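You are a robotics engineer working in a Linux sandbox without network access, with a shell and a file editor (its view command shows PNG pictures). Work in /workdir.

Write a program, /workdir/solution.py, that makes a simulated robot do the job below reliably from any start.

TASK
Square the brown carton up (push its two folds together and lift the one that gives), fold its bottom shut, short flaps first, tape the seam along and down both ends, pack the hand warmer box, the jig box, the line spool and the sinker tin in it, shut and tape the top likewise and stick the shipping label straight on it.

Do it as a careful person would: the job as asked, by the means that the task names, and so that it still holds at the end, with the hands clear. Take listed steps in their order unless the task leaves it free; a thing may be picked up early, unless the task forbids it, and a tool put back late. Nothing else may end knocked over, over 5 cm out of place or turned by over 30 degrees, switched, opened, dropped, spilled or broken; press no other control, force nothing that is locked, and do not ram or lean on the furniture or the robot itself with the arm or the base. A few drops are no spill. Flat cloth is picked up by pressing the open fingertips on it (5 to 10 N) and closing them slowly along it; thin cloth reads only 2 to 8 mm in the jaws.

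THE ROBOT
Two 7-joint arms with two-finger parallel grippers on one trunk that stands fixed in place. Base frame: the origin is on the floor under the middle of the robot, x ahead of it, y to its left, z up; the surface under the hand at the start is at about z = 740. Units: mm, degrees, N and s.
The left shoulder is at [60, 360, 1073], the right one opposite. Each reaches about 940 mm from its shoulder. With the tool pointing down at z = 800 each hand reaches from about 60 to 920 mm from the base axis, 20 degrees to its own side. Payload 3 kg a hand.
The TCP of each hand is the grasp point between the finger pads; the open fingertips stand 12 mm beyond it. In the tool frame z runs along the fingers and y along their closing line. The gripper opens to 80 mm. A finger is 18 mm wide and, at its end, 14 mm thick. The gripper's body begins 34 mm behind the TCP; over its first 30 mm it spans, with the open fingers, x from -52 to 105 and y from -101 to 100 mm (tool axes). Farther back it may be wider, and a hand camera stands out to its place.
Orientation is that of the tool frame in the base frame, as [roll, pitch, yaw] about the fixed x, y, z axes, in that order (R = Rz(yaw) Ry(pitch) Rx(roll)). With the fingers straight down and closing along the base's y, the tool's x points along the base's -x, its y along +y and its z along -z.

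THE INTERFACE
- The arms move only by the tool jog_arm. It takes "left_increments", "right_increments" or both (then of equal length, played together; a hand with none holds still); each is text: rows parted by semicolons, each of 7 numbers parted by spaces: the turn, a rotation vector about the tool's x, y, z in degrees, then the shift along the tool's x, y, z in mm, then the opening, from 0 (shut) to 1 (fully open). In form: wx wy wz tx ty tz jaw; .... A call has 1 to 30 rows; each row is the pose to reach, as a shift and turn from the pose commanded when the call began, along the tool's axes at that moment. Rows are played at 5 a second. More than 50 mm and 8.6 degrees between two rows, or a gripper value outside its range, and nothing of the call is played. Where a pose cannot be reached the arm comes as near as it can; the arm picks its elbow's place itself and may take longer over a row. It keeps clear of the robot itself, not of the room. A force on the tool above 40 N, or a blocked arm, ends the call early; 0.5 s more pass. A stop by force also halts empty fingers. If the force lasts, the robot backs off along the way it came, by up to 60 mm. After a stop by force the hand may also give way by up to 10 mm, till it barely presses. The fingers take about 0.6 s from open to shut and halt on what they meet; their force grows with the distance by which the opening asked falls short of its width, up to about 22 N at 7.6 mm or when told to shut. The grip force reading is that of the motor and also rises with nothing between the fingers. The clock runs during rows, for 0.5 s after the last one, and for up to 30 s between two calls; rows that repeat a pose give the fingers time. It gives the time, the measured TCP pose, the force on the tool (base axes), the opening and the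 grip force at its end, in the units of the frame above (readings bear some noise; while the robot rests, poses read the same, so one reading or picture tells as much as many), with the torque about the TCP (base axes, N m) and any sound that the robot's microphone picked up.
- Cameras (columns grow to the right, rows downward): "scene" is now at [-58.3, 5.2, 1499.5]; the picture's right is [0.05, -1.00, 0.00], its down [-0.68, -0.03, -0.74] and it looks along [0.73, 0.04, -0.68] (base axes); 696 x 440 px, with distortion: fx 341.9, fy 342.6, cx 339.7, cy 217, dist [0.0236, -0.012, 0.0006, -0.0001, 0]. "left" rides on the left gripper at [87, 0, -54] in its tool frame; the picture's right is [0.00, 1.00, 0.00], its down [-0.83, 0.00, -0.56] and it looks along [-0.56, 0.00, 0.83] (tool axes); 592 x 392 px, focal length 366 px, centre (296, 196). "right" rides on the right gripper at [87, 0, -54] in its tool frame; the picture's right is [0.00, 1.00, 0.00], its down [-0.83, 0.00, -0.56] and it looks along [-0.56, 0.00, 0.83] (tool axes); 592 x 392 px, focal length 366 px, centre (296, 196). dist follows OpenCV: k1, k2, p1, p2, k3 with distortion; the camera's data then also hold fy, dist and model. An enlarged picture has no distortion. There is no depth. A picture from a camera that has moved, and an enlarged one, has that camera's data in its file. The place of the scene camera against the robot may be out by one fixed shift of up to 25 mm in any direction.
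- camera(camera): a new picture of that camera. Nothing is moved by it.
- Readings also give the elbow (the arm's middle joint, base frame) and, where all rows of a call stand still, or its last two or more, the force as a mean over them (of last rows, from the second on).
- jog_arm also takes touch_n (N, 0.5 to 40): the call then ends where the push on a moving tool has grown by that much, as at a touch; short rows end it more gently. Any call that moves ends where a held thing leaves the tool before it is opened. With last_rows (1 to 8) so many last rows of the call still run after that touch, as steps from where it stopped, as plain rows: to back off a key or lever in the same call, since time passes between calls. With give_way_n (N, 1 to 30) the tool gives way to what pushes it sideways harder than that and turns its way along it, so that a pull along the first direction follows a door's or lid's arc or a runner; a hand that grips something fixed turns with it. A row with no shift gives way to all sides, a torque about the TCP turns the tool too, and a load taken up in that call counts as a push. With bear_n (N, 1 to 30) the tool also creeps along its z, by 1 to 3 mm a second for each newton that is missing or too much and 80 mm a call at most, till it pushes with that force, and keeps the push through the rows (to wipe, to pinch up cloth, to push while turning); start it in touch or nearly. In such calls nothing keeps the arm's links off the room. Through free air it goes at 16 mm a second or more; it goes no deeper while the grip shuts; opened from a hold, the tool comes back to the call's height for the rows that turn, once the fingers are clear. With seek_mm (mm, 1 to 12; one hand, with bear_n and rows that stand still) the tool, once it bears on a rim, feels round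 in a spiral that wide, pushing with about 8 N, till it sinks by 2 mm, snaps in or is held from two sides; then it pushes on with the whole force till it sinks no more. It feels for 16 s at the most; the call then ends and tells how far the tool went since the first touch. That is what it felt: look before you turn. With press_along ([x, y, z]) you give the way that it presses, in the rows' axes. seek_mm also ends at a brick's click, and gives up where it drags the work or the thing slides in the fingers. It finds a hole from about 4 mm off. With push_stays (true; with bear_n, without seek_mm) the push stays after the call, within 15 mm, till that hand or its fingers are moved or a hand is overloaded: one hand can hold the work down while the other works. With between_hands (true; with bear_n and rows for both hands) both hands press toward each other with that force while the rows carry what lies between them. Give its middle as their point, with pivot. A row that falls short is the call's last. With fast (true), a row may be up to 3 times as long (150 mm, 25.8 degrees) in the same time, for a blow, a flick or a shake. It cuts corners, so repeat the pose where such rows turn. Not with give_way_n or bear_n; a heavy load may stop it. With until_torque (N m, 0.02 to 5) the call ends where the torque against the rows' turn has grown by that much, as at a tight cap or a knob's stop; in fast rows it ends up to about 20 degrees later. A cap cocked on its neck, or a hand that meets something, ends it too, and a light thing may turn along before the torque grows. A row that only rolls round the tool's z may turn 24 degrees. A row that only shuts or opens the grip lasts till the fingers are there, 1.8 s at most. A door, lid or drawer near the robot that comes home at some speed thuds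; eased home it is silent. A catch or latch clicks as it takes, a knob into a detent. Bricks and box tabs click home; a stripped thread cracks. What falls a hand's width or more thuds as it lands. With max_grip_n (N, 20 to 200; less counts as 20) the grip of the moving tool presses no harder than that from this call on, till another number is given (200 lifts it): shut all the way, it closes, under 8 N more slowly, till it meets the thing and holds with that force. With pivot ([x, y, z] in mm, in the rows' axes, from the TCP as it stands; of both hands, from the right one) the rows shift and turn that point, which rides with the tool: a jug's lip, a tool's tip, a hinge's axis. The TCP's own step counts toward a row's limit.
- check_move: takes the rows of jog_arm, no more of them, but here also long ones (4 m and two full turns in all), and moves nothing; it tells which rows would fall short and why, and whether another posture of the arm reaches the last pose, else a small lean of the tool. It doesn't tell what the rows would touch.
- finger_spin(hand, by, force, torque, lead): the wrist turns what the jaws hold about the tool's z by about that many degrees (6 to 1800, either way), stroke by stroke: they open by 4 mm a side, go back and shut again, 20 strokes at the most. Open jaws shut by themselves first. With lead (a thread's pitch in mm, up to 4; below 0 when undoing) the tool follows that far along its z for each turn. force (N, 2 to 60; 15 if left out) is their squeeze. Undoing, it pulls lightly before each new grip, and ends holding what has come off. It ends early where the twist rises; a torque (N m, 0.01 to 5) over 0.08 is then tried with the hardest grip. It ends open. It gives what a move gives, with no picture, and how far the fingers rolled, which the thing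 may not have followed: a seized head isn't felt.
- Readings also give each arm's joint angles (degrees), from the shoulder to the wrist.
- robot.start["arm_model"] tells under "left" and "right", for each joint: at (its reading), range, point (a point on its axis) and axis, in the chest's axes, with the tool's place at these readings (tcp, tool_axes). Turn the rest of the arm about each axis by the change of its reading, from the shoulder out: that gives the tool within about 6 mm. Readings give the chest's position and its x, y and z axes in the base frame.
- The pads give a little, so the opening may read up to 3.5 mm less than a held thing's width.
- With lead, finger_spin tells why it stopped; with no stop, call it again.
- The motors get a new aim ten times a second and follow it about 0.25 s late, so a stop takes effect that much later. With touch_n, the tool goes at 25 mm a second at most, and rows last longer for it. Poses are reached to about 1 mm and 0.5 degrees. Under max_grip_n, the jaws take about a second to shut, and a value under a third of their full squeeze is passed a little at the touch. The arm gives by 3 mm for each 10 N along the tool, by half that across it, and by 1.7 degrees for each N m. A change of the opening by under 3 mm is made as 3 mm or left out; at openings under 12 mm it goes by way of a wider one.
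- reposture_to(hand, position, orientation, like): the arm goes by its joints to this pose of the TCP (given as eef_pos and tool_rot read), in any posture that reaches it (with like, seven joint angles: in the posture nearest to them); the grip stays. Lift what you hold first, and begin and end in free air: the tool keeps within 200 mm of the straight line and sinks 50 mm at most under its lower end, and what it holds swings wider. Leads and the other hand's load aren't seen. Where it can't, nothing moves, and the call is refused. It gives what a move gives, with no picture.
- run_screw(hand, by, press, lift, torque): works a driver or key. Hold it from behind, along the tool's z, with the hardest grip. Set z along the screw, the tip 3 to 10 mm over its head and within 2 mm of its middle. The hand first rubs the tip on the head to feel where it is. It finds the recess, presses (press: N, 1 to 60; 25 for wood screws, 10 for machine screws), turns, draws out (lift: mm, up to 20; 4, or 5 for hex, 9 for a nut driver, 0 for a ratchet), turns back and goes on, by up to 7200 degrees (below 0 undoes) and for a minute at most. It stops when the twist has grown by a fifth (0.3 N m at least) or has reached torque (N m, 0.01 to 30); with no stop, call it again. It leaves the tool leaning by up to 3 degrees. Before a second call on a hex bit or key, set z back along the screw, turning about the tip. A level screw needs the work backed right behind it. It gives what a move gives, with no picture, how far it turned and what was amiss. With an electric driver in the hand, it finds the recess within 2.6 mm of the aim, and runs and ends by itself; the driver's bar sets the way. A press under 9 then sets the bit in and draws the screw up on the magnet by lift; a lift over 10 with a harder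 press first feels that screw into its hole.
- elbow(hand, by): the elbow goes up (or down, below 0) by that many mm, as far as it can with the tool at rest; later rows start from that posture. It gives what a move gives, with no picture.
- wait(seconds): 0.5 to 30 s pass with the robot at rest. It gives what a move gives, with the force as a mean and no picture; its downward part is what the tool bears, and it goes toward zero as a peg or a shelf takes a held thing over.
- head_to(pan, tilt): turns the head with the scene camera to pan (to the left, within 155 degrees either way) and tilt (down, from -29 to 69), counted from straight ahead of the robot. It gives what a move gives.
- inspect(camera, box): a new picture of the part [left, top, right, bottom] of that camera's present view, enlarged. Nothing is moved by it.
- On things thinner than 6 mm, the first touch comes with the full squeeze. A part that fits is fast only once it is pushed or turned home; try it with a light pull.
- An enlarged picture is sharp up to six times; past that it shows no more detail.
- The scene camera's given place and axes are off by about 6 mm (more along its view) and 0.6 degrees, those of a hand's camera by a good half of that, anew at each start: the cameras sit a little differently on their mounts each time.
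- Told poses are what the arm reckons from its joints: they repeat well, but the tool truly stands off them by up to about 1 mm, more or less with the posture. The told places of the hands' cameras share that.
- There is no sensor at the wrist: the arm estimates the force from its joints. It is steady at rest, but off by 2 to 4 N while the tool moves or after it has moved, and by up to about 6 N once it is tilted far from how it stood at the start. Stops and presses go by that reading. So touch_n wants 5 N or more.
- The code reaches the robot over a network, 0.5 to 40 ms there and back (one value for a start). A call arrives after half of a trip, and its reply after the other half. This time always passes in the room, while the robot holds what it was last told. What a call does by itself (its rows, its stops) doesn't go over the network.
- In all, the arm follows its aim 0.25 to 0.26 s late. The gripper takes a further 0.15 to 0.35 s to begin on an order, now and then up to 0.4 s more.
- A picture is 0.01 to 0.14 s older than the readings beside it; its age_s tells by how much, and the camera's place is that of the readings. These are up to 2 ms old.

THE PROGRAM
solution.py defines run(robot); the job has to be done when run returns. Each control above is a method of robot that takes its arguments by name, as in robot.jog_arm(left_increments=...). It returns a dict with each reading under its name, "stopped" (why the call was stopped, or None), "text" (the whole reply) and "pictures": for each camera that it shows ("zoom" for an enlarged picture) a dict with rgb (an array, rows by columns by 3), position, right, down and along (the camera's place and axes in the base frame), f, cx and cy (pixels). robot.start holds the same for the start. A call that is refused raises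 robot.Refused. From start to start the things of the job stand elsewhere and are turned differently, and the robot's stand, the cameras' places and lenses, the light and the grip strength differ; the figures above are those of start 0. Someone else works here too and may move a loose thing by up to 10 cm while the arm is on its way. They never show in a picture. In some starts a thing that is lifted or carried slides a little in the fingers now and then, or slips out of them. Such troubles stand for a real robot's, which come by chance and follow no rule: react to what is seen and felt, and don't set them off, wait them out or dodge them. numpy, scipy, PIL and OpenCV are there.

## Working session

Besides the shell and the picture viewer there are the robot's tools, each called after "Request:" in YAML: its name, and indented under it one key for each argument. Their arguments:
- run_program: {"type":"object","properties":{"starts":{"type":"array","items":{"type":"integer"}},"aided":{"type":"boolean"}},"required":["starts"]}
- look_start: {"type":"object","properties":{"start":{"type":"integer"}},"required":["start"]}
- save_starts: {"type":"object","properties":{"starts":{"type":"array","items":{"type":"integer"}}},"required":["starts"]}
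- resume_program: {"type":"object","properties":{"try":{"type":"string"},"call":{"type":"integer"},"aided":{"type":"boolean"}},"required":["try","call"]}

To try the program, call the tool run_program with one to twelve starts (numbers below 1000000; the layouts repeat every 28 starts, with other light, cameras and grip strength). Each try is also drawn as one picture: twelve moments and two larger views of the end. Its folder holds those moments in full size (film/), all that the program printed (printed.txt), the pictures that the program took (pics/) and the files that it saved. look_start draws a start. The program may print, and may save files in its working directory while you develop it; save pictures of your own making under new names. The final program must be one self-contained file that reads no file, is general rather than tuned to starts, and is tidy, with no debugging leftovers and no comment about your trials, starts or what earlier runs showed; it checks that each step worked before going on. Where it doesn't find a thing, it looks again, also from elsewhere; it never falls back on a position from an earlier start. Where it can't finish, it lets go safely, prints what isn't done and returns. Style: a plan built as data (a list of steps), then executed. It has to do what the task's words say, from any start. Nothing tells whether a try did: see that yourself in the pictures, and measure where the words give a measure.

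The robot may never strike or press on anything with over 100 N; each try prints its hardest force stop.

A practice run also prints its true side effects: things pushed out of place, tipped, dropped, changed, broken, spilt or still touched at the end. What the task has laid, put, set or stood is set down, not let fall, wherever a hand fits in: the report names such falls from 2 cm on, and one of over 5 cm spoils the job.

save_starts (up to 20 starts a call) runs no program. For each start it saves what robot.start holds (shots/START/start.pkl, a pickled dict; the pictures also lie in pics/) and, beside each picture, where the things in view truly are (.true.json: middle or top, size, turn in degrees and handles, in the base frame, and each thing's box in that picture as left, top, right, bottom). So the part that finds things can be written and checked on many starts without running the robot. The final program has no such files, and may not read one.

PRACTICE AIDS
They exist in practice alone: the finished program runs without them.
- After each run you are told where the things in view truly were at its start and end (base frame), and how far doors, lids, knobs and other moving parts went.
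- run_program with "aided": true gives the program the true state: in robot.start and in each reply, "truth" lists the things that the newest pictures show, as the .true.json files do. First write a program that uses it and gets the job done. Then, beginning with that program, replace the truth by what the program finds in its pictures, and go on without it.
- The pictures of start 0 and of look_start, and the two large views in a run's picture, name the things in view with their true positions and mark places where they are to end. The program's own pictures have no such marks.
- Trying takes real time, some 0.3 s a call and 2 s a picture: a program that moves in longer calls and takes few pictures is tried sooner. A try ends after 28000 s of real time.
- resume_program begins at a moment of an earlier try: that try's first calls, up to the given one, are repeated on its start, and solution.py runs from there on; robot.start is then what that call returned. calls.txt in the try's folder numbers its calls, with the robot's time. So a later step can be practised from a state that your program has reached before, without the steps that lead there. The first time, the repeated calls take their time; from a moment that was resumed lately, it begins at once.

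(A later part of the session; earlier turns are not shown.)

```bash
cd /workdir && cat dev/pc.py | head -20; sed -n 545,553p runs/096_start123/calls.txt | cut -c1-120; ls runs/096_start123/pics | grep png | tail -45 | tr '\n' ' '; grep -n "def topple_script" -A32 src/b_things.py; grep -n "def perform" -A26 src/a_core.py
```

```text
import sys,glob,re
from PIL import Image,ImageEnhance
# pc.py run:call ... : the picture taken at that logged call (matched by order), centre crop
out=[]
for a in sys.argv[1:]:
    run,call,*z=a.split(':'); d=glob.glob('/workdir/runs/%s*'%run)[0]
    calls=[int(l.split()[0]) for l in open(d+'/log.txt') if re.match(r'\d+ t\d+ (ins|cam)',l)]
    fs=[f for f in sorted(glob.glob(d+'/pics/*.png'),key=lambda f:int(f.split('/')[-1].split('_')[0]))]
    k=min(range(len(calls)),key=lambda k:abs(calls[k]-int(call)))
    f=fs[k-len(calls)]; print(calls[k],f.split('/')[-1],end='; ')
    i=Image.open(f).convert('RGB'); w,h=i.size; s=int(h*(float(z[0]) if z else .42))
    out.append(ImageEnhance.Brightness(i.crop((w//2-s,h//2-s,w//2+s,h//2+s)).resize((400,400),Image.LANCZOS)).enhance(1.3))
W=Image.new('RGB',(400*min(3,len(out)),400*((len(out)+2)//3)))
for n,i in enumerate(out): W.paste(i,(400*(n%3),400*(n//3)))
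W.save('/workdir/pics/m.png')
545 867.9 s reposture_to
546 867.9 s inspect
547 867.9 s inspect
548 867.9 s inspect
549 868.6 s inspect
550 870.7 s reposture_to
551 872.5 s reposture_to
552 874.3 s reposture_to
553 874.3 s camera
566_zoom.png 574_left.png 578_zoom.png 579_zoom.png 580_zoom.png 584_left.png 586_left.png 596_zoom.png 597_zoom.png 598_zoom.png 599_zoom.png 603_left.png 607_zoom.png 608_left.png 609_right.png 610_zoom.png 615_left.png 618_left.png 628_zoom.png 631_left.png 634_left.png 644_zoom.png 645_zoom.png 646_zoom.png 647_zoom.png 658_zoom.png 659_zoom.png 660_zoom.png 661_zoom.png 673_zoom.png 674_zoom.png 675_zoom.png 676_zoom.png 687_zoom.png 688_zoom.png 689_zoom.png 690_zoom.png 703_zoom.png 704_zoom.png 705_zoom.png 706_zoom.png 717_zoom.png 718_zoom.png 719_zoom.png 720_zoom.png 426:def topple_script(hand, middle, thickness, way, side):
427-    """Takes a thing that stands on its edge by its top, leans it over that way and lets go."""
428-    def leaning(angle, up):
429-        turn = rot(np.cross(Z, way), angle)
430-        return Pose(foot + turn @ (start.p - foot) + Z * up, turn @ start.R, 0.0)
431-    aside, foot = np.cross(Z, way) * side, vec(*middle[:2], TABLE) + way * thickness / 2
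432-    start = Pose(middle + Z * (middle[2] - TABLE - 8), frame(-Z * cosd(15) - aside * sind(15), x=aside), 1.0)
433-    end = leaning(42, 3)
434-    balls = placed(hand_balls(1.0), end.p, end.R)
435-    end = end.raised(max(0, TABLE + 8 - (balls[:, 2] - balls[:, 3]).min()))
436-    return [{hand: [start.raised(90)]}, {hand: [start], "touch": 12}, {hand: [start.opened(0.0)] * 4},
437-            {hand: [leaning(0, 10), leaning(21, 14), end.raised(8), end], "step": 6, "turn": 4},
438-            {hand: [end.opened(1.0)] * 4}, {hand: [end.opened(1.0).backed(50)], "step": 8},
439-            {hand: [end.opened(1.0).backed(60).raised(90)]}]
440-
441-
442-def draw_script(hand, top, shift, yaw, lean):
443-    """Presses on a thing's top with the shut fingers and draws it over the table."""
444-    R = rot(Z, yaw) @ rot(Y, lean) @ DOWN
445-    start = Pose(top - R @ vec(-9 * np.sign(R[2, 0]), 0, 12), R, 0.0)
446-    end = start.moved(shift)
447-    return [{hand: [start.backed(120).raised(30)]}, {hand: [start.backed(60).raised(8), start.raised(8)], "touch": 12},
448-            {hand: [start.raised(-2.5)], "step": 3}, {hand: [end.raised(-2.5)], "step": 6},
449-            {hand: [end.raised(12)], "step": 6}, {hand: [end.backed(120).raised(30)]}]
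450-
451-
452-def item_grasp(item, spot, turn, roll):
453-    """The hand over an item, closing across it, with the fingertips a little below its top."""
454-    R = rot(Z, spot.yaw + turn) @ rot(X, roll) @ DOWN
455-    return Pose(spot.at(up=item.height / 2 - GRIP_DEPTH) - R[:, 2] * 12, R, min(1.0, (item.width + 24) / 80))
456-
457-
458-def item_load(item):
605:    def perform(self, script, ready=False):
606-        """Plays a script: a list of dicts, each the arguments of a move, or a wait."""
607-        if not ready:
608-            self.begin(**outline(script))
609-            script = script[1:]
610-        for line in script:
611-            if "wait" in line:
612-                self.wait(line["wait"])
613-            elif self.move(**line):
614-                raise Trouble("a hand ran into something")
615-
616-
617-def outline(script):
618-    """A few poses of each hand that stand for a script; its first line holds the first poses."""
619-    ways = {hand: list(poses) for hand, poses in script[0].items()}
620-    for line in script[1:]:
621-        count = max(len(line.get(hand, ())) for hand in HANDS)
622-        for k in sorted({round(k) for k in np.linspace(0, count - 1, 2 + count // 4)} if count else ()):
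623-            for hand, way in ways.items():
624-                way.append(line[hand][k] if hand in line else way[-1])
625-    return ways
626-
627-
628-def sweep(script):
629-    """The balls that the hands pass through in a script."""
630-    return np.vstack([placed(hand_balls(pose.jaw), pose.p, pose.R)
631-                      for line in script for hand in HANDS for pose in line.get(hand, ())])
```

```bash
cd /workdir && python - <<'E'
from PIL import Image,ImageDraw
d='runs/096_start123/pics/'
fs=['615_left','618_left','628_zoom','631_left','634_left','644_zoom','645_zoom','647_zoom','720_zoom']
W=Image.new('RGB',(1500,3*340))
for n,f in enumerate(fs):
    i=Image.open(d+f+'.png').convert('RGB'); i.thumbnail((500,340)); ImageDraw.Draw(i).text((2,2),f,fill='yellow'); W.paste(i,(500*(n%3),340*(n//3)))
W.save('pics/m.png')
E
```

```text
(no output)
```

View /workdir/pics/m.png

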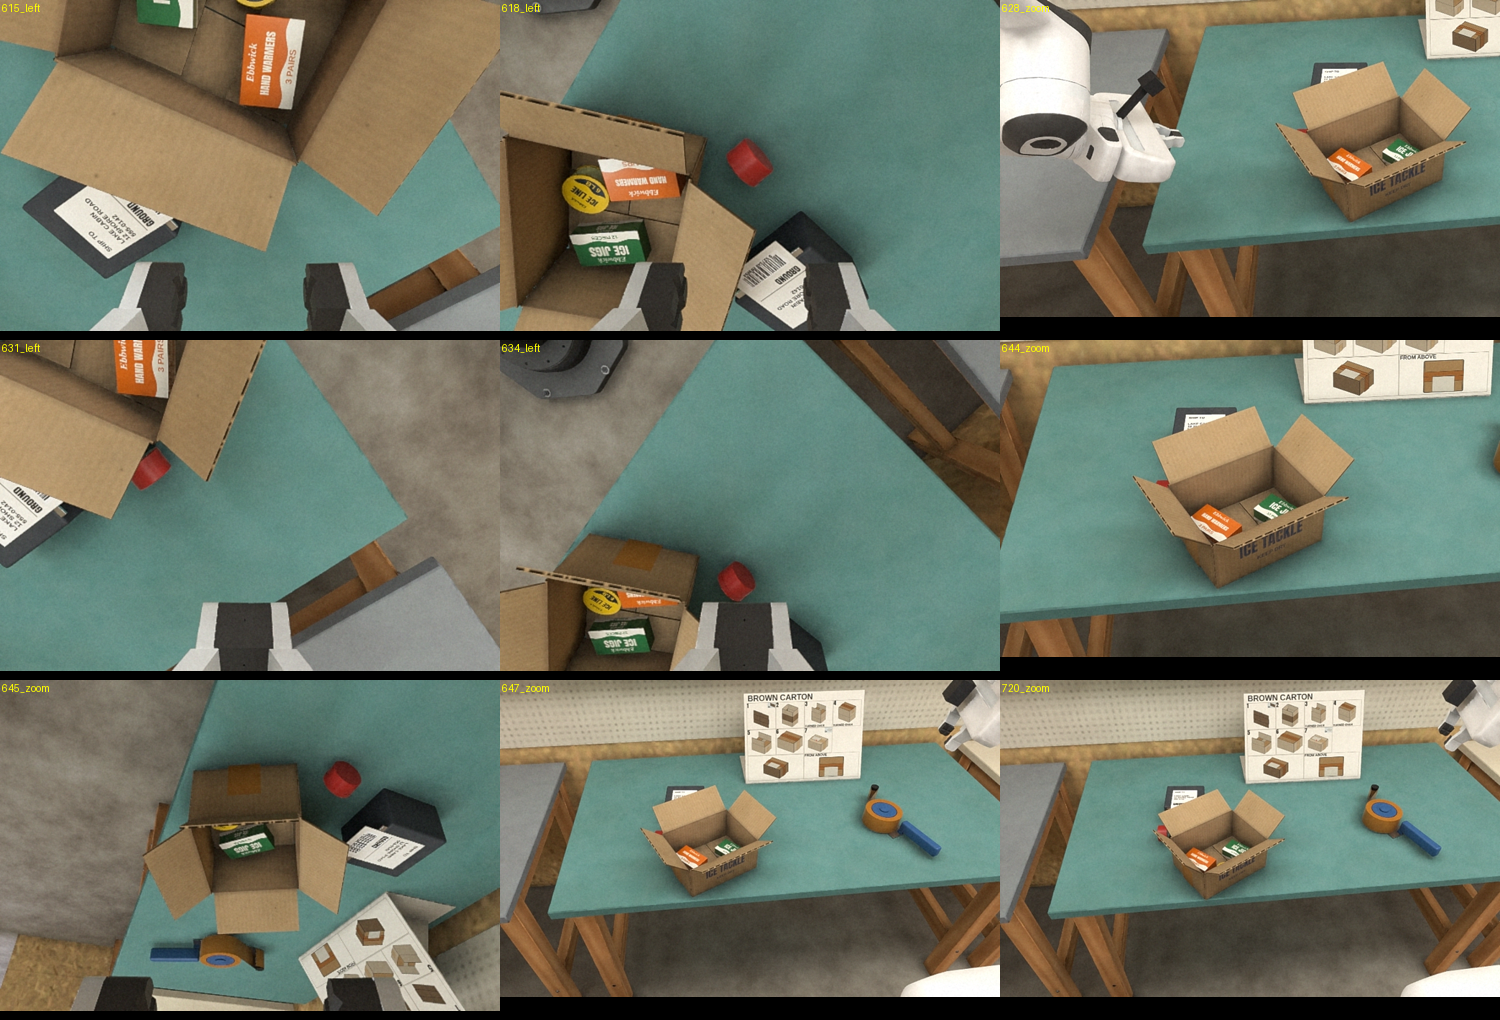

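```bash
cd /workdir && cat src/d_job.py
```

```text
# ---------------------------------------------------------------- knowing where things are

class Form(NamedTuple):
    """How the carton is: its middle's height, its corners' angle and its upper flaps' angles."""
    z: float
    corner: float = 90.0
    long: float = 0.0
    short: float = 0.0


FLAT = Form(LYING, 2.0)
TABLE_MIDDLE = vec(720, -180, TABLE)


class Bench:
    """The things on the table, kept up to date by looking."""

    def __init__(self, robot):
        self.mover = Mover(robot)
        self.eyes = Eyes(self.mover)
        self.table = None
        self.spots, self.tipped = {}, {}
        self.carton, self.form, self.flaps = None, FLAT, np.zeros(4)
        self.expected, self.heading_for, self.extent = FLAT, None, None

    def on_table(self, point):
        """How far a point is from the table's edges."""
        return cv2.pointPolygonTest(self.table, (float(point[0]), float(point[1])), True)

    @staticmethod
    def boxes(name, spot):
        if name in ITEMS:
            return item_boxes(ITEMS[name], spot)
        return {GUN: gun_boxes, FEEDER: feeder_boxes, LABEL: label_boxes}[name](spot)

    def note(self, name, spot):
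        self.spots[name], boxes = spot, self.boxes(name, spot)
        if name in self.tipped:
            turn = yawed(spot.yaw) @ self.tipped[name].rest @ yawed(-spot.yaw)
            middle = spot.level(KINDS[name].z).p
            boxes = [Box(spot.p + turn @ (box.centre - middle), turn @ box.R, box.half) for box in boxes]
        self.mover.obstacles[name] = boxes

    def forget(self, name):
        for known in (self.spots, self.tipped, self.mover.obstacles):
            known.pop(name, None)

    def in_sight(self, name, point, view):
        """Whether a point is on the table, and not behind one of the things that have many colours."""
        ray = np.linspace(point, view.p, 200)
        return self.on_table(point) > 0 and all(
            box.distance(ray).all() for key in {LEAFLET, GUN, CARTON} - {name}
            for box in self.mover.obstacles.get(key, ()))

    def patches(self, name, views):
        """Places that have a thing's colour, the largest of each view first."""
        kind = self.tipped.get(name, KINDS[name])
        return [point for view in views for point in view.blobs(kind.looks.own, kind.z + kind.patches[0, 2], 150)[:20]
                if self.in_sight(name, point, view)]

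    def candidates(self, name, views):
        """Places where a thing shows: where it was, or else near a patch of its colour."""
        kind = self.tipped.get(name, KINDS[name])
        if name in self.spots:
            yield fit_kind(views, kind, [self.spots[name]], 0.15)
        if name == LABEL:
            feeder = self.spots[FEEDER]
            yield fit_kind(views, kind, [Spot(feeder.p - heading(feeder.yaw + turn) * 31, feeder.yaw + turn)
                                         for turn in kind.turns], 0.2)
            return
        for point in self.patches(name, views)[:5]:
            spot = fit_kind(views, kind, kind.guesses(point), 0.2)
            if spot and any(self.in_sight(name, spot.p, view) for view in views):
                yield spot

    def locate(self, name, views):
        """Notes where a thing is; False if the views don't show it."""
        for spot in filter(None, self.candidates(name, views)):
            if name != LABEL or math.dist(spot.p[:2], self.spots[FEEDER].p[:2]) < 50:
                before, period = self.spots.get(name, spot).yaw, self.tipped.get(name, KINDS[name]).turns.stop
                self.note(name, spot._replace(yaw=before + wrap(spot.yaw - before, period)))
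                return True
        return False

    def look_from(self, hand, target, yaw, distance, slants=(15, 30, 45)):
        """Takes a hand's camera to where it sees a point, as near to the asked way as the arm allows."""
        poses = [look_pose(target, yaw + turn, distance, slant)
                 for turn in (0, 25, -25, 50, -50, 80, -80) for slant in slants]
        margins = []
        for pose in poses:
            room = gap_to(placed(self.mover.tool_balls(hand), pose.p, pose.R), self.mover.boxes())
            margins.append(min(self.mover.choose(**{hand: [pose]})[0], room - 25))
            if margins[-1] > 10:
                break
        self.mover.begin(**{hand: [poses[int(np.argmax(margins))]]})
        return self.eyes.whole(hand)

    def outlooks(self):
        """Views of the table from the head, from the hands at its sides, and from the hands above it."""
        self.mover.park(*HANDS)
        yield [self.eyes.zoom("scene", TABLE_MIDDLE, 480)]
        yield [*map(self.eyes.whole, HANDS)]
        for y in (200, 0, -250, -550):
            hand = HANDS[y < -100]
            for x in (760, 560):
                with contextlib.suppress(NoWay):
                    yield [self.look_from(hand, vec(x, y, TABLE), 0, 450)]

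    def find(self, name):
        """Searches the table for a thing's colour, and looks closely at what has it."""
        for views in self.outlooks():
            for point in self.patches(name, views)[:2]:
                with contextlib.suppress(NoWay):
                    if self.examine(name, point):
                        return
        raise Trouble("the %s is nowhere to be seen" % name)

    def examine(self, name, point):
        """Tells from three sides whether a thing is near a point, and how it rests there."""
        views = self.eyes.look(point, 300, ["scene"])
        views += [self.look_from(HANDS[int(point[1] < -100)], point, yaw, 360, (25, 40)) for yaw in (50, -50)]
        if name == LABEL:
            return self.locate(name, views)
        points = [point] + [near for near in self.patches(name, views) if math.dist(near, point) < 170][:4]
        kinds = rests(name)
        fits = [fit_rigid(views, kind, kind.guesses(*points)) for kind in kinds]
        best = int(np.argmax([found.score * (1 - 2 * found.wrong + 0.03 * (k == 0)) for k, found in enumerate(fits)]))
        if DEV: print('rests',*['%.0f/%.2f/%.2f'%f[1:] for f in fits],end=' ')
        if fits[best].wrong > 0.12 or fits[best].seen < 0.2:
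            return False
        self.forget(name)
        if best:
            self.tipped[name] = kinds[best]
        self.note(name, Spot(vec(*fits[best].values[:2], kinds[best].z), wrap(fits[best].values[2])))
        return True

    def glance(self):
        """Notes the things that have been moved since they were last seen."""
        views = [self.eyes.zoom("scene", TABLE_MIDDLE, 480)]
        for name, spot in list(self.spots.items()):
            if self.locate(name, views) and np.linalg.norm(self.spots[name].p - spot.p) < 8:
                self.note(name, spot)

    def fit_carton(self, views, form, spots, firm=0.0):
        flaps = self.flaps if form == self.form else [form.long, form.short] * 2
        loose = form.z != LYING and form.long < 80
        stiffness = (firm, firm, firm, 5 if form.z == LYING else 200) + (15 if loose else 2000,) * 4
        return fit(views, CARD, lambda values: carton_model(form.z, values),
                   [(*spot.p[:2], spot.yaw, form.corner, *flaps) for spot in spots],
                   (5, 5, 2, 2, 5, 5, 5, 5), 1.5, stiffness)

    def note_carton(self, form, values):
        x, y, yaw, corner, *flaps = values
        self.carton = Spot(vec(x, y, form.z), wrap(yaw - 100, 180) + 100)
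        self.form, self.flaps = form._replace(corner=corner), vec(*flaps)
        self.expected = self.form
        self.block_carton(form.z, values)

    def block_carton(self, z, values):
        """Keeps the arms off the carton; between spread flaps they may come down to its rim."""
        solids = carton_model(z, values)
        self.extent = box_round(np.concatenate(solids), yawed(values[2]))
        flaps = [box_round(flap, frame(flap[2] - flap[0], x=flap[1] - flap[0])) for flap in solids[1::3]]
        walls = box_round(np.concatenate(solids[::3]), yawed(values[2]))
        self.mover.obstacles[CARTON] = [walls, *flaps] if max(values[4:]) < -20 else [self.extent]

    def expect(self, form, spot=None):
        """Tells what the next move is to make of the carton."""
        self.expected, self.heading_for = form, (spot or self.carton).level(form.z)

    def arrive(self):
        """Takes it that the move did so, till the next look."""
        spot, form = self.heading_for, self.expected
        self.block_carton(form.z, (*spot.p[:2], spot.yaw, form.corner, *[form.long, form.short] * 2))

    def see_carton(self):
        """Measures the carton, with the hands out of the way, as it was or as it was to become."""
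        self.mover.park(*HANDS)
        spots = [self.heading_for, self.carton]
        views = self.eyes.look((spots[0].p + spots[1].p) / 2 + Z * 30, 260)
        if not self.settle_carton(views, spots):
            views = [self.eyes.zoom("scene", TABLE_MIDDLE, 480), *map(self.eyes.whole, HANDS)]
            spots = [Spot(point + heading(yaw) * 75 * cosd(self.form.corner), yaw)
                     for point in views[0].blobs(CARD.own, TABLE + 50, 15000) if self.on_table(point) > 0
                     for yaw in range(10, 190, 15)]
            if not (spots and self.settle_carton(views, spots)):
                raise Trouble("the carton isn't as it should be")
        return views

    def settle_carton(self, views, spots):
        """Notes the carton if it shows near one of the spots."""
        found, form = max(((self.fit_carton(views, form, spots), form) for form in {self.form, self.expected}),
                          key=lambda pair: pair[0].score)
        if DEV: self.mover.robot.say('fit %.0f %.2f %.3f'%found[1:])
        if found.wrong > 0.05 or found.seen < 0.5:
            return False
        self.note_carton(form, found.values)
        self.heading_for = self.carton
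        return True

    def carton_unmoved(self):
        views = self.eyes.look(self.carton.p + Z * 30, 260)
        x, y, yaw, *_ = self.fit_carton(views, self.form, [self.carton], 30).values
        return math.dist((x, y), self.carton.p[:2]) < 9 and abs(yaw - self.carton.yaw) < 4

    def find_flat_carton(self, views):
        guesses = [Spot(point + heading(yaw) * 75, yaw) for point in views[0].blobs(CARD.own, TABLE, 20000)
                   if self.on_table(point) > 50 for yaw in (70, 90, 110)]
        found = guesses and self.fit_carton(views, FLAT, guesses)
        if found and found.wrong < 0.05 and found.seen > 0.6:
            self.note_carton(FLAT, found.values)
            self.heading_for = self.carton
        return self.carton is not None

    def survey(self):
        """Finds everything, and learns how the cameras truly sit from seeing it from several sides."""
        mover, eyes = self.mover, self.eyes
        mover.obstacles["unseen"] = [standing_box(TABLE_MIDDLE, 0, 700, 1400, 90),
                                     standing_box(TABLE_MIDDLE + X * 360, 0, 300, 1400, 380)]
        mover.park(*HANDS)
        eyes.turn_head(-6, 44)
        views = [eyes.zoom("scene", TABLE_MIDDLE, 480)]
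        self.table, mover.obstacles[LEAFLET] = table_outline(views[0]), leaflet_box(views[0])
        if not (self.find_flat_carton(views) or any(map(self.find_flat_carton, self.outlooks()))):
            raise Trouble("the carton is nowhere to be seen")
        for name in KINDS:
            if not self.locate(name, views):
                self.find(name)
        del mover.obstacles["unseen"]
        items = np.mean([self.spots[name].p for name in ITEMS], 0)
        flat, gun = self.carton.at(-75).copy(), self.spots[GUN].p
        flat[2] = TABLE
        views += [eyes.zoom("scene", point, 220) for point in (items, flat, gun)]
        for hand, target, yaws in (("left", 0.7 * items + 0.3 * flat, (60, -80)),
                                   ("right", 0.8 * flat + 0.2 * items, (80, -60)), ("right", gun, (0,))):
            views += [self.look_from(hand, target, yaw, 400) for yaw in yaws]
            if hand == "left":
                mover.park(hand)
        eyes.errors.update(camera_errors([(view, *seen) for view in views for seen in self.sightings(view)]))
        for view in views:
            view.correct(eyes.errors[view.camera])
        self.table, mover.obstacles[LEAFLET] = table_outline(views[0]), leaflet_box(views[0])
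        self.note_carton(FLAT, self.fit_carton(views, FLAT, [self.carton]).values)
        for name, spot in list(self.spots.items()):
            if not self.locate(name, [view for view in views if view.shows(spot.p, 30)]):
                self.find(name)

    def sightings(self, view):
        """Names and seeming places of the things that a view shows well."""
        for name, spot in self.spots.items():
            corners = np.vstack([box.corners() for box in self.boxes(name, spot)])
            if name != FEEDER and all(view.shows(corner) for corner in corners):
                seen = fit_kind([view], KINDS[name], [spot])
                if seen:
                    yield name, seen.p
        if np.mean([view.shows(corner) for corner in flat_box(self.carton).corners()]) > 0.7:
            found = self.fit_carton([view], FLAT, [self.carton])
            if found.wrong < 0.05:
                yield CARTON, vec(*found.values[:2], TABLE + 5)
```

```bash
cd /workdir && grep -n "^def \|^[A-Z_, ]* = " src/b_things.py | cut -c1-150; grep -n "def hand_balls" -A22 src/a_core.py; grep -n "def spread_script" -A26 src/b_things.py;  grep -n "def packing_pose" -A30 src/b_things.py; grep -n "def carton_box" -A12 src/b_things.py
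```

```text
5:HALF_LENGTH = 103.5
6:LONG_CREASE, SHORT_CREASE, FLAP = 51.0, 47.0, 76.0
7:LYING, INVERTED, UPRIGHT = TABLE + 78.5, TABLE + 126.0, TABLE + 52.0
8:LABEL_HEIGHT, LABEL_LENGTH, LABEL_WIDTH = TABLE + 75.0, 114.0, 76.0
9:LABEL_FREE, LABEL_OFFSET = 98.0, 30.0
45:ITEMS = {"hand warmer box": Item(80, 52, 34, False, "orange", 0),
49:GRIP_DEPTH = 12.0
52:ROLLER, ROLLER_RADIUS, GUN_WIDTH = vec(141.5, -50.5, 0), 12.0, 22.0
53:HANDLE, ROLL, ROLL_WIDTH = vec(-48, -18, -2.5), vec(37, 7.5, 0), 50.0
54:GUN_GRASPS = [Pose(HANDLE + Z * 10.5, frame(vec(sind(lean), 0, -cosd(lean)), y=Y * side))
56:GUN_GRASP = GUN_GRASPS[0]
57:GUN_BALLS = np.vstack([rod((-140, -18, 0), (-20, -18, 0), 19), rod((100, -28, 0), ROLLER, 22),
61:def gun_boxes(gun):
67:def feeder_boxes(feeder):
71:def label_boxes(label):
75:def item_boxes(item, spot):
82:def flat_box(flat):
86:def lying_box(carton):
90:def carton_box(carton, flaps=FLAP, spread=0.0):
97:def together(pairs, **options):
102:def fold_block(flat, offset, lean, back=0.0, up=0.0):
104:    R = frame(-Z * cosd(lean) - flat.along * sind(lean), x=flat.along)
109:def fold_lift(flat, offset, angle, back=0.0, up=0.0):
111:    R = frame(-Z * cosd(10) + flat.along * sind(10), y=flat.along)
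117:def approach_folds(flat, offset, first):
124:def raise_fold(flat, pushed, offset, first):
140:def squaring_script(flat, offset, first):
145:def squaring_room(flat, offset, first):
151:def drag_script(start, end):
159:def flap_pinch(carton, pitch, up, jaw=0.0):
163:    R = frame(-out * cosd(23) - carton.along * sind(23), x=-carton.along)
169:def set_down_script(end):
174:def stand_script(start, end):
183:def carry_script(start, end):
190:def tumble_script(start, end):
199:            R = frame(push * cosd(tilt) + lean * sind(tilt), x=-lean)
209:def on_flap(crease, inward, angle, radius, R, gap):
223:def short_flaps_script(carton, first=0.0):
237:def leaning_apart(carton, side, lean, tilt=10.0):
243:def long_flaps_script(carton, first=0.0):
256:def spread_script(carton, long, most):
267:                R = frame(-Z * cosd(12) - out * sind(12), x=out)
279:def top_press(carton, along, across, R, jaw, up=0.0):
285:def seam_hold(carton, up):
287:    R = frame(-Z * cosd(16) - carton.along * sind(16), x=carton.along)
291:def side_hold(carton, up):
297:def gun_pose(carton, along, up, lean, push=(0.0, 0.0)):
299:    R = frame(np.cross(Z, carton.along), x=carton.along * sind(lean) - Z * cosd(lean))
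306:END, TAIL = HALF_LENGTH + ROLLER_RADIUS, -47.0
307:FIRST_LEAN, SEAM_LEAN, LAST_LEAN = -5.0, 25.0, -68.0
310:def tape_start_script(carton):
319:def tape_press_script(carton, push):
324:def tape_run_script(carton):
361:def cut_script(carton):
367:def tape_end_script(carton):
373:def taping_script(carton):
377:def gun_load(grasp):
381:def overturned(grasp):
386:def is_overturned(grasp):
390:OVERTURNED_GRASPS = [overturned(GUN_GRASPS[k].moved(vec(-10, 0, -6))) for k in (1, 0, 2)]
393:def gun_grasp_pose(gun, grasp, roll):
394:    R = rot(Z, gun.yaw) @ rot(X, 180 * is_overturned(grasp))
398:def turning_scripts(handle, side):
411:def slide_script(start, end, leans, squeeze=3.0):
416:            R = frame(-carton.along * side * sind(lean) - Z * cosd(lean), x=-Z)
426:def topple_script(hand, middle, thickness, way, side):
442:def draw_script(hand, top, shift, yaw, lean):
444:    R = rot(Z, yaw) @ rot(Y, lean) @ DOWN
452:def item_grasp(item, spot, turn, roll):
454:    R = rot(Z, spot.yaw + turn) @ rot(X, roll) @ DOWN
458:def item_load(item):
463:def packing_pose(carton, item):
467:    R = rot(Z, place.yaw + yaw) @ rot(X, roll) @ rot(Y, pitch) @ DOWN
472:def packing_script(carton, item):
477:def label_pose(tip, ahead, tilt, side, jaw):
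479:    R = frame(ahead * cosd(tilt) - Z * sind(tilt), x=np.cross(Z, ahead) * side)
483:def peel_script(label, hand, side):
494:def held_label(along, aside, turn, droop=0.0):
496:    R = rot(X, droop) @ rot(Y, turn)
500:def label_laid(carton, side, hold, slope):
509:def dab(carton, along, up, jaw):
510:    R = frame(carton.along * sind(20) - Z * cosd(20), x=-carton.along)
514:def facing(carton, hand):
519:def lay_script(carton, hand, side, hold=(0, 0, 0)):
531:def dab_script(carton, hand):
168:def hand_balls(jaw):
169-    side = 40 * jaw + 7
170-    return np.vstack([
171-        rod((0, -80, -55), (0, 80, -55), 23), rod((0, -75, -85), (0, 75, -85), 26),
172-        rod((30, 0, -70), (88, 0, -64), 19), rod((-36, 0, -58), (-36, 0, -70), 18),
173-        rod((0, side, -30), (0, side, 3), 10), rod((0, -side, -30), (0, -side, 3), 10)])
174-
175-
176-def placed(balls, p, R):
177-    return np.column_stack([p + balls[:, :3] @ R.T, balls[:, 3]])
178-
179-
180-class Arm:
181-    """Kinematics of one arm; joint angles come in rows of seven."""
182-
183-    def __init__(self, hand):
184-        self.side = 1 if hand == "right" else -1
185-        self.signs = vec(self.side, 1, self.side, 1, self.side, 1, self.side)
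186-        self.shoulder = vec(60, -360 * self.side, 1073)
187-
188-    def chain(self, joints):
189-        """Frames of the upper arm, the forearm, the two wrist links and the tool."""
190-        q = np.radians(np.atleast_2d(joints)) * self.signs
256:def spread_script(carton, long, most):
257-    """Bends a pair of flaps outward from inside, so that a hand can reach down between them."""
258-    def both(angle, gap=0.0, up=0.0):
259-        poses = []
260-        for side in (1, -1):
261-            if long:
262-                out, R = carton.across * side, leaning_apart(carton, side, 37)
263-                apart = np.interp(angle, [0, 15, 30], [4, 1, -2])
264-                crease = carton.at(apart * side, 75 * side, LONG_CREASE + up)
265-            else:
266-                out, crease = carton.along * side, carton.at(100 * side, 0, SHORT_CREASE + up)
267-                R = frame(-Z * cosd(12) - out * sind(12), x=out)
268-            edge, normal = out * sind(angle) + Z * cosd(angle), Z * sind(angle) - out * cosd(angle)
269-            corner = min((R @ vec(x, y, 0) for x in (-9, 9) for y in (-14, 14)), key=lambda point: point @ normal)
270-            radius = np.interp(angle, [0, 20], [57, 52])
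271-            tip = crease + edge * (radius - corner @ edge) + normal * (gap - corner @ normal)
272-            poses.append(Pose(tip - R[:, 2] * 12, R, 0.0))
273-        return poses
274-    return [together([both(0, 19, 70)]), together([both(0, 19)], step=20, touch=15),
275-            together([both(a) for a in np.linspace(-5, most, 16)]), dict(wait=12),
276-            together([both(a) for a in np.linspace(most, 20, 6)] + [both(20, 0, 90)])]
277-
278-
279-def top_press(carton, along, across, R, jaw, up=0.0):
280-    """The lowest corner of the fingertips at a place on the shut carton."""
281-    lowest = min((R @ vec(x, y, 0))[2] for x in (-9, 9) for y in (-14, 14))
282-    return Pose(carton.at(along, across, 53 + up - lowest) - R[:, 2] * 12, R, jaw)
463:def packing_pose(carton, item):
464-    """The hand, turned along the carton's diagonal and leaning, as it lets go of an item."""
465-    along, left, yaw, pitch, roll, fall = (7, 39, -62, 21, 17, 22) if item.round else (49, -15, 115, 24, -19, 25)
466-    place = carton._replace(yaw=carton.yaw + 180 * item.row)
467-    R = rot(Z, place.yaw + yaw) @ rot(X, roll) @ rot(Y, pitch) @ DOWN
468-    middle = place.at(along, -left, item.height / 2 + fall - 45)
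469-    return Pose(middle - R[:, 2] * (item.height / 2 - GRIP_DEPTH + 12), R, 0.0)
470-
471-
472-def packing_script(carton, item):
473-    pose = packing_pose(carton, item)
474-    return [dict(left=[pose.raised(150)]), dict(left=[pose.raised(40)], step=20), dict(left=[pose], step=3, touch=7)]
475-
476-
477-def label_pose(tip, ahead, tilt, side, jaw):
478-    """The hand with one finger over and one under the label's end; side tells where its camera is."""
479-    R = frame(ahead * cosd(tilt) - Z * sind(tilt), x=np.cross(Z, ahead) * side)
480-    return Pose(tip - R[:, 2] * 12, R, jaw)
481-
482-
483-def peel_script(label, hand, side):
484-    """Pinches the end of the label that stands out of the feeder and peels it off upward."""
485-    near = label_pose(label.at(15 - LABEL_LENGTH / 2, 0, 4), label.along, 44, side, 0.52)
486-    pinch = zip((0, 0, 1, 5, 10, 14, 18, 22, 25, 26, 26), (0.35,) * 4 + (0.3, 0.2, 0.1, 0, 0, 0, 0))
487-    shut = near.opened(0.0)
488-    return [{hand: [near.backed(60).raised(50)]}, {hand: [near.backed(20), near], "touch": 12},
489-            {hand: [near.raised(up).opened(jaw) for up, jaw in pinch]},
490-            {hand: [shut.moved(label.along * 10 + Z * 60)], "step": 5},
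491-            {hand: [shut.moved(label.along * -20 + Z * 200)], "step": 10}]
492-
493-
90:def carton_box(carton, flaps=FLAP, spread=0.0):
91-    height = carton.p[2] + LONG_CREASE + flaps - TABLE
92-    return standing_box(carton.p, carton.yaw, 207 + 2 * spread, 157 + 2 * spread, height)
93-
94-
95-# ---------------------------------------------------------------- scripts of poses
96-
97-def together(pairs, **options):
98-    left, right = zip(*pairs)
99-    return dict(left=list(left), right=list(right), **options)
100-
101-
102-def fold_block(flat, offset, lean, back=0.0, up=0.0):
```

```bash
cd /workdir && sed -n 1,62p src/e_work.py; sed -n 140,171p src/e_work.py; sed -n 440,468p src/e_work.py; sed -n 40,76p src/z_run.py
```

```text
# ---------------------------------------------------------------- the work

SHORT_SPREAD, LONG_SPREAD = 80.0, 88.0
ROLLS = (0, -9, 9, -17, 17)
FIXTURES = (FEEDER, LABEL, LEAFLET)
ATTEMPTS = 8


def work_scripts(site):
    """What the hands are to do at the place where the carton stands; spreading its flaps turns it a little."""
    inverted, upright = site.level(INVERTED), site.level(UPRIGHT)
    turned = upright._replace(yaw=site.yaw - 5)
    scripts = [packing_script(turned, item) for item in ITEMS.values()]
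    scripts += [long_flaps_script(turned, -52), short_flaps_script(turned, -46),
                long_flaps_script(inverted), short_flaps_script(inverted),
                spread_script(upright, True, LONG_SPREAD), spread_script(upright, False, SHORT_SPREAD)]
    return scripts + [taping_script(upright), taping_script(inverted)]


def carried(start, end, box=lambda spot: standing_box(spot.p, spot.yaw, 207, 200, 0)):
    """Balls for the ground that the carton passes over."""
    return np.vstack([footprint(box(start.toward(end, share))) for share in (0, 0.33, 0.67, 1)])


class Job(Bench):
    """The steps of the job. Each checks what it did, and can be tried again after Trouble."""

    def __init__(self, robot):
        super().__init__(robot)
        self.site = self.gun_home = None
        self.gun_at_home, self.gun_seen = True, None
        self.reserved, self.slack = np.zeros((0, 4)), 0.0
        self.held, self.taken_from, self.packed, self.cramped = dict.fromkeys(HANDS), {}, set(), set()
        self.grasp = GUN_GRASP
        self.label_hold, self.label_laid = None, False

    # ---- choosing places

    def margin(self, *scripts, enough=-math.inf):
        """The least margin of reach in the scripts; it stops at the first that hasn't enough."""
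        least = math.inf
        for script in scripts:
            least = min(least, self.mover.choose(**outline(script))[0])
            if least < enough:
                break
        return least

    def fixtures(self):
        """The things that are to stay where they are, less the slack that is allowed where room is short."""
        return [box._replace(half=np.maximum(box.half - (self.slack, self.slack, 0), 1))
                for name in FIXTURES for box in self.mover.obstacles.get(name, ())]

    def has_way(self, start, end, gap):
        """Whether the carton keeps a gap to the fixtures on its way, or at least the one that it has."""
        now = gap_to(carried(start, start), self.fixtures())
        return gap_to(carried(start, end), self.fixtures()) > min(gap, now - 1)

    def first_fit(self, options, assess, enough, tries):
        """The first option that assess gives enough, else the best of those tried; None is no try."""
        obstacles = self.mover.obstacles
        sites = [Spot(vec(x, y, 0), np.interp(x, [590, 680], [118, 123]))
                 for x in range(530, 701, 10) for y in range(-160, 41, 20)]
        self.site = self.first_fit(sorted(sites, key=awkwardness), assess, 7, 40)[1]
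        lying = self.site and self.lying_place(self.site)[1]
        if not lying:
            raise NoRoom("there is no place to work on the carton")
        self.gun_home = self.spots[GUN]
        self.reserved = np.vstack([
            placed(model, self.site.p, yawed(self.site.yaw)), carried(self.carton, self.site),
            sweep(tumble_script(self.site.level(INVERTED), lying)), carried(self.site, lying),
            footprint(lying_box(lying)), footprint(carton_box(self.site.level(UPRIGHT), spread=75))])

    def free_spot(self, name, avoid):
        """A near place for a thing that is out of the way, and where it can be put and taken again."""
        now = self.spots.get(name) or Spot(self.mover.aim[self.hand_for(name)].p, 0).level(KINDS[name].z)
        shoulder = ARMS[self.hand_for(name)].shoulder
        yaws = (10, -60, 70) if name == GUN else (0,) if ITEMS[name].round else (0, 90)
        spots = [Spot(vec(x, y, now.p[2]), yaw) for x in range(400, 881, 15) for y in range(-860, 501, 15)
                 for yaw in yaws if 380 < math.dist((x, y), shoulder[:2]) < 790]
        spots.sort(key=lambda spot: math.dist(spot.p, now.p))
        for room, gap in ((35, 20), (22, 13), (10, 7)):
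            for spot in spots:
                if self.is_free(name, spot, room) and self.is_clear(name, spot, avoid, gap) and self.suits(name, spot):
                    return spot
        raise Trouble("there is no free place for the %s" % name)

    def is_free(self, name, spot, room):
        """Whether a thing there is on the table and has room round it, and its neighbours can still be taken."""
        boxes = self.boxes(name, spot)
        if self.on_table(spot.p) < 0 or any(self.on_table(corner) < 15 for box in boxes for corner in box.corners()):
            return False
        ground = np.vstack([*map(footprint, boxes)])
                return
            name = max(names, key=lambda name: self.best_grasp(name, self.grasps(name, self.spots[name]))[0])
            self.take(name)
            self.put(name, self.free_spot(name, np.vstack([avoid, footprint(self.extent)])))
        raise Trouble("things keep getting in the way")

    # ---- the carton

    def ready(self, script_for, form=None, spot=None):
        """Brings the hands to the start of a script and sees that the carton is still there."""
        for _ in range(3):
            script = script_for(self.carton)
            self.mover.begin(**outline(script))
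            if self.carton_unmoved():
                self.expect(form or self.form, spot)
                return script[1:]
            self.see_carton()
        raise Trouble("the carton doesn't stay where it is")

    def rework(self, script_for, form=None, spot=None):
        """Plays a script on the carton, and looks at what came of it."""
        self.make_room(sweep(script_for(self.carton)))
        self.mover.perform(self.ready(script_for, form, spot), True)
        self.arrive()
        self.see_carton()

    def square_up(self):
        if self.form.corner > 80:
            return
        S=undump(pickle.load(open(RESUME,'rb'))); first=S['k']; r.n=S['n']
        r.start=dict(robot.start,pictures=S['pics'])
    job=Dev(r); job.mover.job=job; r.job=job
    if RESUME:
        for a in ('carton','heading_for'):
            if S['job'][a] and S['job'][a].p[2]==794: S['job'][a]=S['job'][a].level(UPRIGHT)
        for a in ('form','expected'):
            if S['job'][a].z==794: S['job'][a]=S['job'][a]._replace(z=UPRIGHT)
        job.__dict__.update({a:b for a,b in S['job'].items() if b is not None}); job.mover.obstacles=S['obs']; job.mover.load=S['load']; job.mover.aim=S['aim']; job.eyes.errors=S['err']
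        if job.carton: job.block_carton(job.form.z,(*job.carton.p[:2],job.carton.yaw,job.form.corner,*job.flaps))
        if AT:
            r.n=abs(AT); job.mover.aim={h:job.mover.measured(h).opened(min(1,job.mover.gap(h)/80)) for h in HANDS}
        job.eyes.frames['scene']=View('scene',S['head'],None); job.eyes.frames['scene'].correct(S['err']['scene']); r.head=S['head']
        exec(PATCH)
    for k,(title,action,*args) in enumerate(PLAN):
        if k<first: continue
        pickle.dump(dump(dict(k=k,n=r.n,job={a:getattr(job,a,None) for a in KEEP},obs=job.mover.obstacles,load=job.mover.load,aim=job.mover.aim,err=job.eyes.errors,pics=r.start['pictures'],head=r.head)),open('state%d.pkl'%k,'wb'))
        if k>LAST: break
        r.say('STEP',k,title); t0=time.time(); n0=r.n
        try:
            if AT>0 and k==first: job.recover()
            if not job.carry_out(title,action,*args):
                if GIVEUP: job.give_up()
                return
        except Exception: print(traceback.format_exc()[-700:]); return
        print('%d@%d'%(k,n0),*sorted(set(h[7:].replace('a ','') for h in job.mover.heard)),*([job.site.p[:2],round(job.site.yaw)] if k==1 else []),end='; '); job.mover.heard.clear()
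_play=Mover.play
def _p(s,rows,touch):
    r=_play(s,rows,touch); j=getattr(s,'job',None)
    if j and j.held['right']==GUN and 'right' in rows and GUNLOG:
        c=j.carton; f=lambda h:(h.p+h.R@j.grasp.R.T@(ROLLER-j.grasp.p)-c.at(up=53))@np.column_stack([c.along,c.across,Z])
        F=s.force('right')@np.column_stack([c.along,c.across,Z])
        if np.linalg.norm(f(s.aim['right']))<170: print('   ro',f(s.measured('right')).round().astype(int),'aim',f(s.aim['right']).round().astype(int),'F',F.round().astype(int),'g',s.gap('right'),*[l[7:] for l in s.last['text'].split('\n') if l.startswith('heard')])
    return r
Mover.play=_p
GUNLOG=False; GIVEUP=False
DEV=True
```

```bash
cd /workdir && sed -n 12,44p src/b_things.py; grep -n "class Spot" -A28 src/a_core.py src/b_things.py | cut -d- -f3- | head -40; grep -n "def gap_to" -A8 src/a_core.py; grep -n "def footprint" -A8 src/a_core.py; sed -n 1,39p src/z_run.py; cat dev/st.py | head -30
```

```text
class Spot(NamedTuple):
    """Where a thing is: its middle and its turn about the vertical."""
    p: np.ndarray
    yaw: float

    @property
    def along(self):
        return heading(self.yaw)

    @property
    def across(self):
        return heading(self.yaw - 90)

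    def at(self, along=0.0, across=0.0, up=0.0):
        return self.p + self.along * along + self.across * across + Z * up

    def level(self, z):
        return self._replace(p=vec(self.p[0], self.p[1], z))

    def toward(self, end, share):
        return Spot(self.p + (end.p - self.p) * share, self.yaw + (end.yaw - self.yaw) * share)


class Item(NamedTuple):
    length: float
    width: float
    height: float
    round: bool
    colour: str
    row: int


# The items are packed in two rows, each of a box and a round thing.
src/b_things.py:12:class Spot(NamedTuple):
    """Where a thing is: its middle and its turn about the vertical."""
    p: np.ndarray
    yaw: float

    @property
    def along(self):
        return heading(self.yaw)

    @property
    def across(self):
        return heading(self.yaw - 90)

    def at(self, along=0.0, across=0.0, up=0.0):
        return self.p + self.along * along + self.across * across + Z * up

    def level(self, z):
        return self._replace(p=vec(self.p[0], self.p[1], z))

    def toward(self, end, share):
        return Spot(self.p + (end.p - self.p) * share, self.yaw + (end.yaw - self.yaw) * share)


class Item(NamedTuple):
    length: float
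    width: float
    height: float
    round: bool
    colour: str
298:def gap_to(balls, boxes):
299-    return min(((box.distance(balls[:, :3]) - balls[:, 3]).min() for box in boxes), default=math.inf)
300-
301-
302-def ball_gap(first, first_radii, second, second_radii):
303-    squares = ((first ** 2).sum(-1)[..., None] + (second ** 2).sum(-1)[..., None, :]
304-               - 2 * first @ np.swapaxes(second, -1, -2))
305-    return (np.sqrt(np.maximum(squares, 0)) - first_radii[:, None] - second_radii).min((-1, -2))
306-
634:def footprint(box):
635-    """Low balls that cover the ground under a box."""
636-    spans = [np.linspace(-half, half, int(half / 12) + 2) for half in box.half[:2] - 10]
637-    points = box.centre + np.array(list(itertools.product(*spans, [0]))) @ box.R.T
638-    return np.column_stack([points[:, :2], np.tile((TABLE + 15, 14), (len(points), 1))])

import pickle,traceback,time,os
TN={GUN:'blue tape gun'}
class Dev(Job):
    def note(s,name,spot):
        Job.note(s,name,spot); t=s.mover.robot.now.get(TN.get(name,name)) if "now" in s.mover.robot.__dict__ else None
        if t: s.mover.robot.say('SEEN',name,(spot.p-t['centre']).round(1),round(wrap(spot.yaw-t['yaw']-90*(name in(LABEL,FEEDER)),KINDS[name].turns.stop),1))
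    def note_carton(s,form,values):
        Job.note_carton(s,form,values); T=s.mover.robot.recent(); e=''
        t=T.get('brown carton')
        if t:
            o=vec(*t['centre']); a=Spot(o,t['yaw']%180)
            if form.z!=LYING: o=o+a.across*76.75*np.sign((s.carton.p-o)@a.across)
            e='err %s %.1f'%((s.carton.p-o)[:2].round(1),wrap(s.carton.yaw-a.yaw,180))
        msg='  C %s %s'%(' '.join('%.0f'%v for v in values),e)+' '+angles(T)
        s.mover.robot.say(msg)
    def see_carton(s):
        s.lv=Job.see_carton(s); return s.lv
    def bare_places(s):
        b=Job.bare_places(s); v=s.lv[0]; o=[]
        for a in (-60,60):
            xs=np.arange(-60,61.); sat=np.array([v.saturation([s.carton.at(a+d,x,53) for d in (-4,0,4)]) for x in xs]); m=sat>np.percentile(sat,20)+.14
            o.append('%.0f/%d'%(xs[m].mean(),m.sum()) if m.any() else '-')
        print('off',*o,end=' '); return b
KEEP=('table','spots','carton','form','flaps','expected','heading_for','site','gun_home','reserved','held','grasp','extent','gun_at_home','label_hold','label_laid','packed','tipped')
def dump(v):
    if isinstance(v,tuple) and hasattr(v,'_fields'): return ('NT',type(v).__name__,[dump(x) for x in v])
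    if isinstance(v,dict): return {k:dump(x) for k,x in v.items()}
    if isinstance(v,list): return [dump(x) for x in v]
    return v
def undump(v):
    if isinstance(v,tuple) and len(v)==3 and isinstance(v[0],str) and v[0]=='NT': return globals()[v[1]](*[undump(x) for x in v[2]])
    if isinstance(v,dict): return {k:undump(x) for k,x in v.items()}
    if isinstance(v,list): return [undump(x) for x in v]
    return v
def run(robot):
    global ATTEMPTS; ATTEMPTS=TRIES
    r=Log(robot); first=0
    if RESUME:
import sys,glob; sys.path.insert(0,'/workdir')
exec(open('/workdir/solution.py').read())
class Fake:
    Refused=Exception
    def __init__(s,start): s.start=start; s.now={}
    def say(s,*a): pass
def load(run,k):
    S=undump(pickle.load(open(glob.glob('/workdir/runs/%s*/state%d.pkl'%(run,k))[0],'rb')))
    st=pickle.load(open('/workdir/shots/6/start.pkl','rb')); st['pictures']=S['pics']
    job=Job(Fake(st)); job.__dict__.update(S['job']); job.mover.obstacles=S['obs']; job.eyes.errors=S['err']
    return job
def pic(f):
    import json; from PIL import Image
    d=json.load(open(f[:-4]+'.json')); d['rgb']=np.array(Image.open(f).convert('RGB')); return d
```

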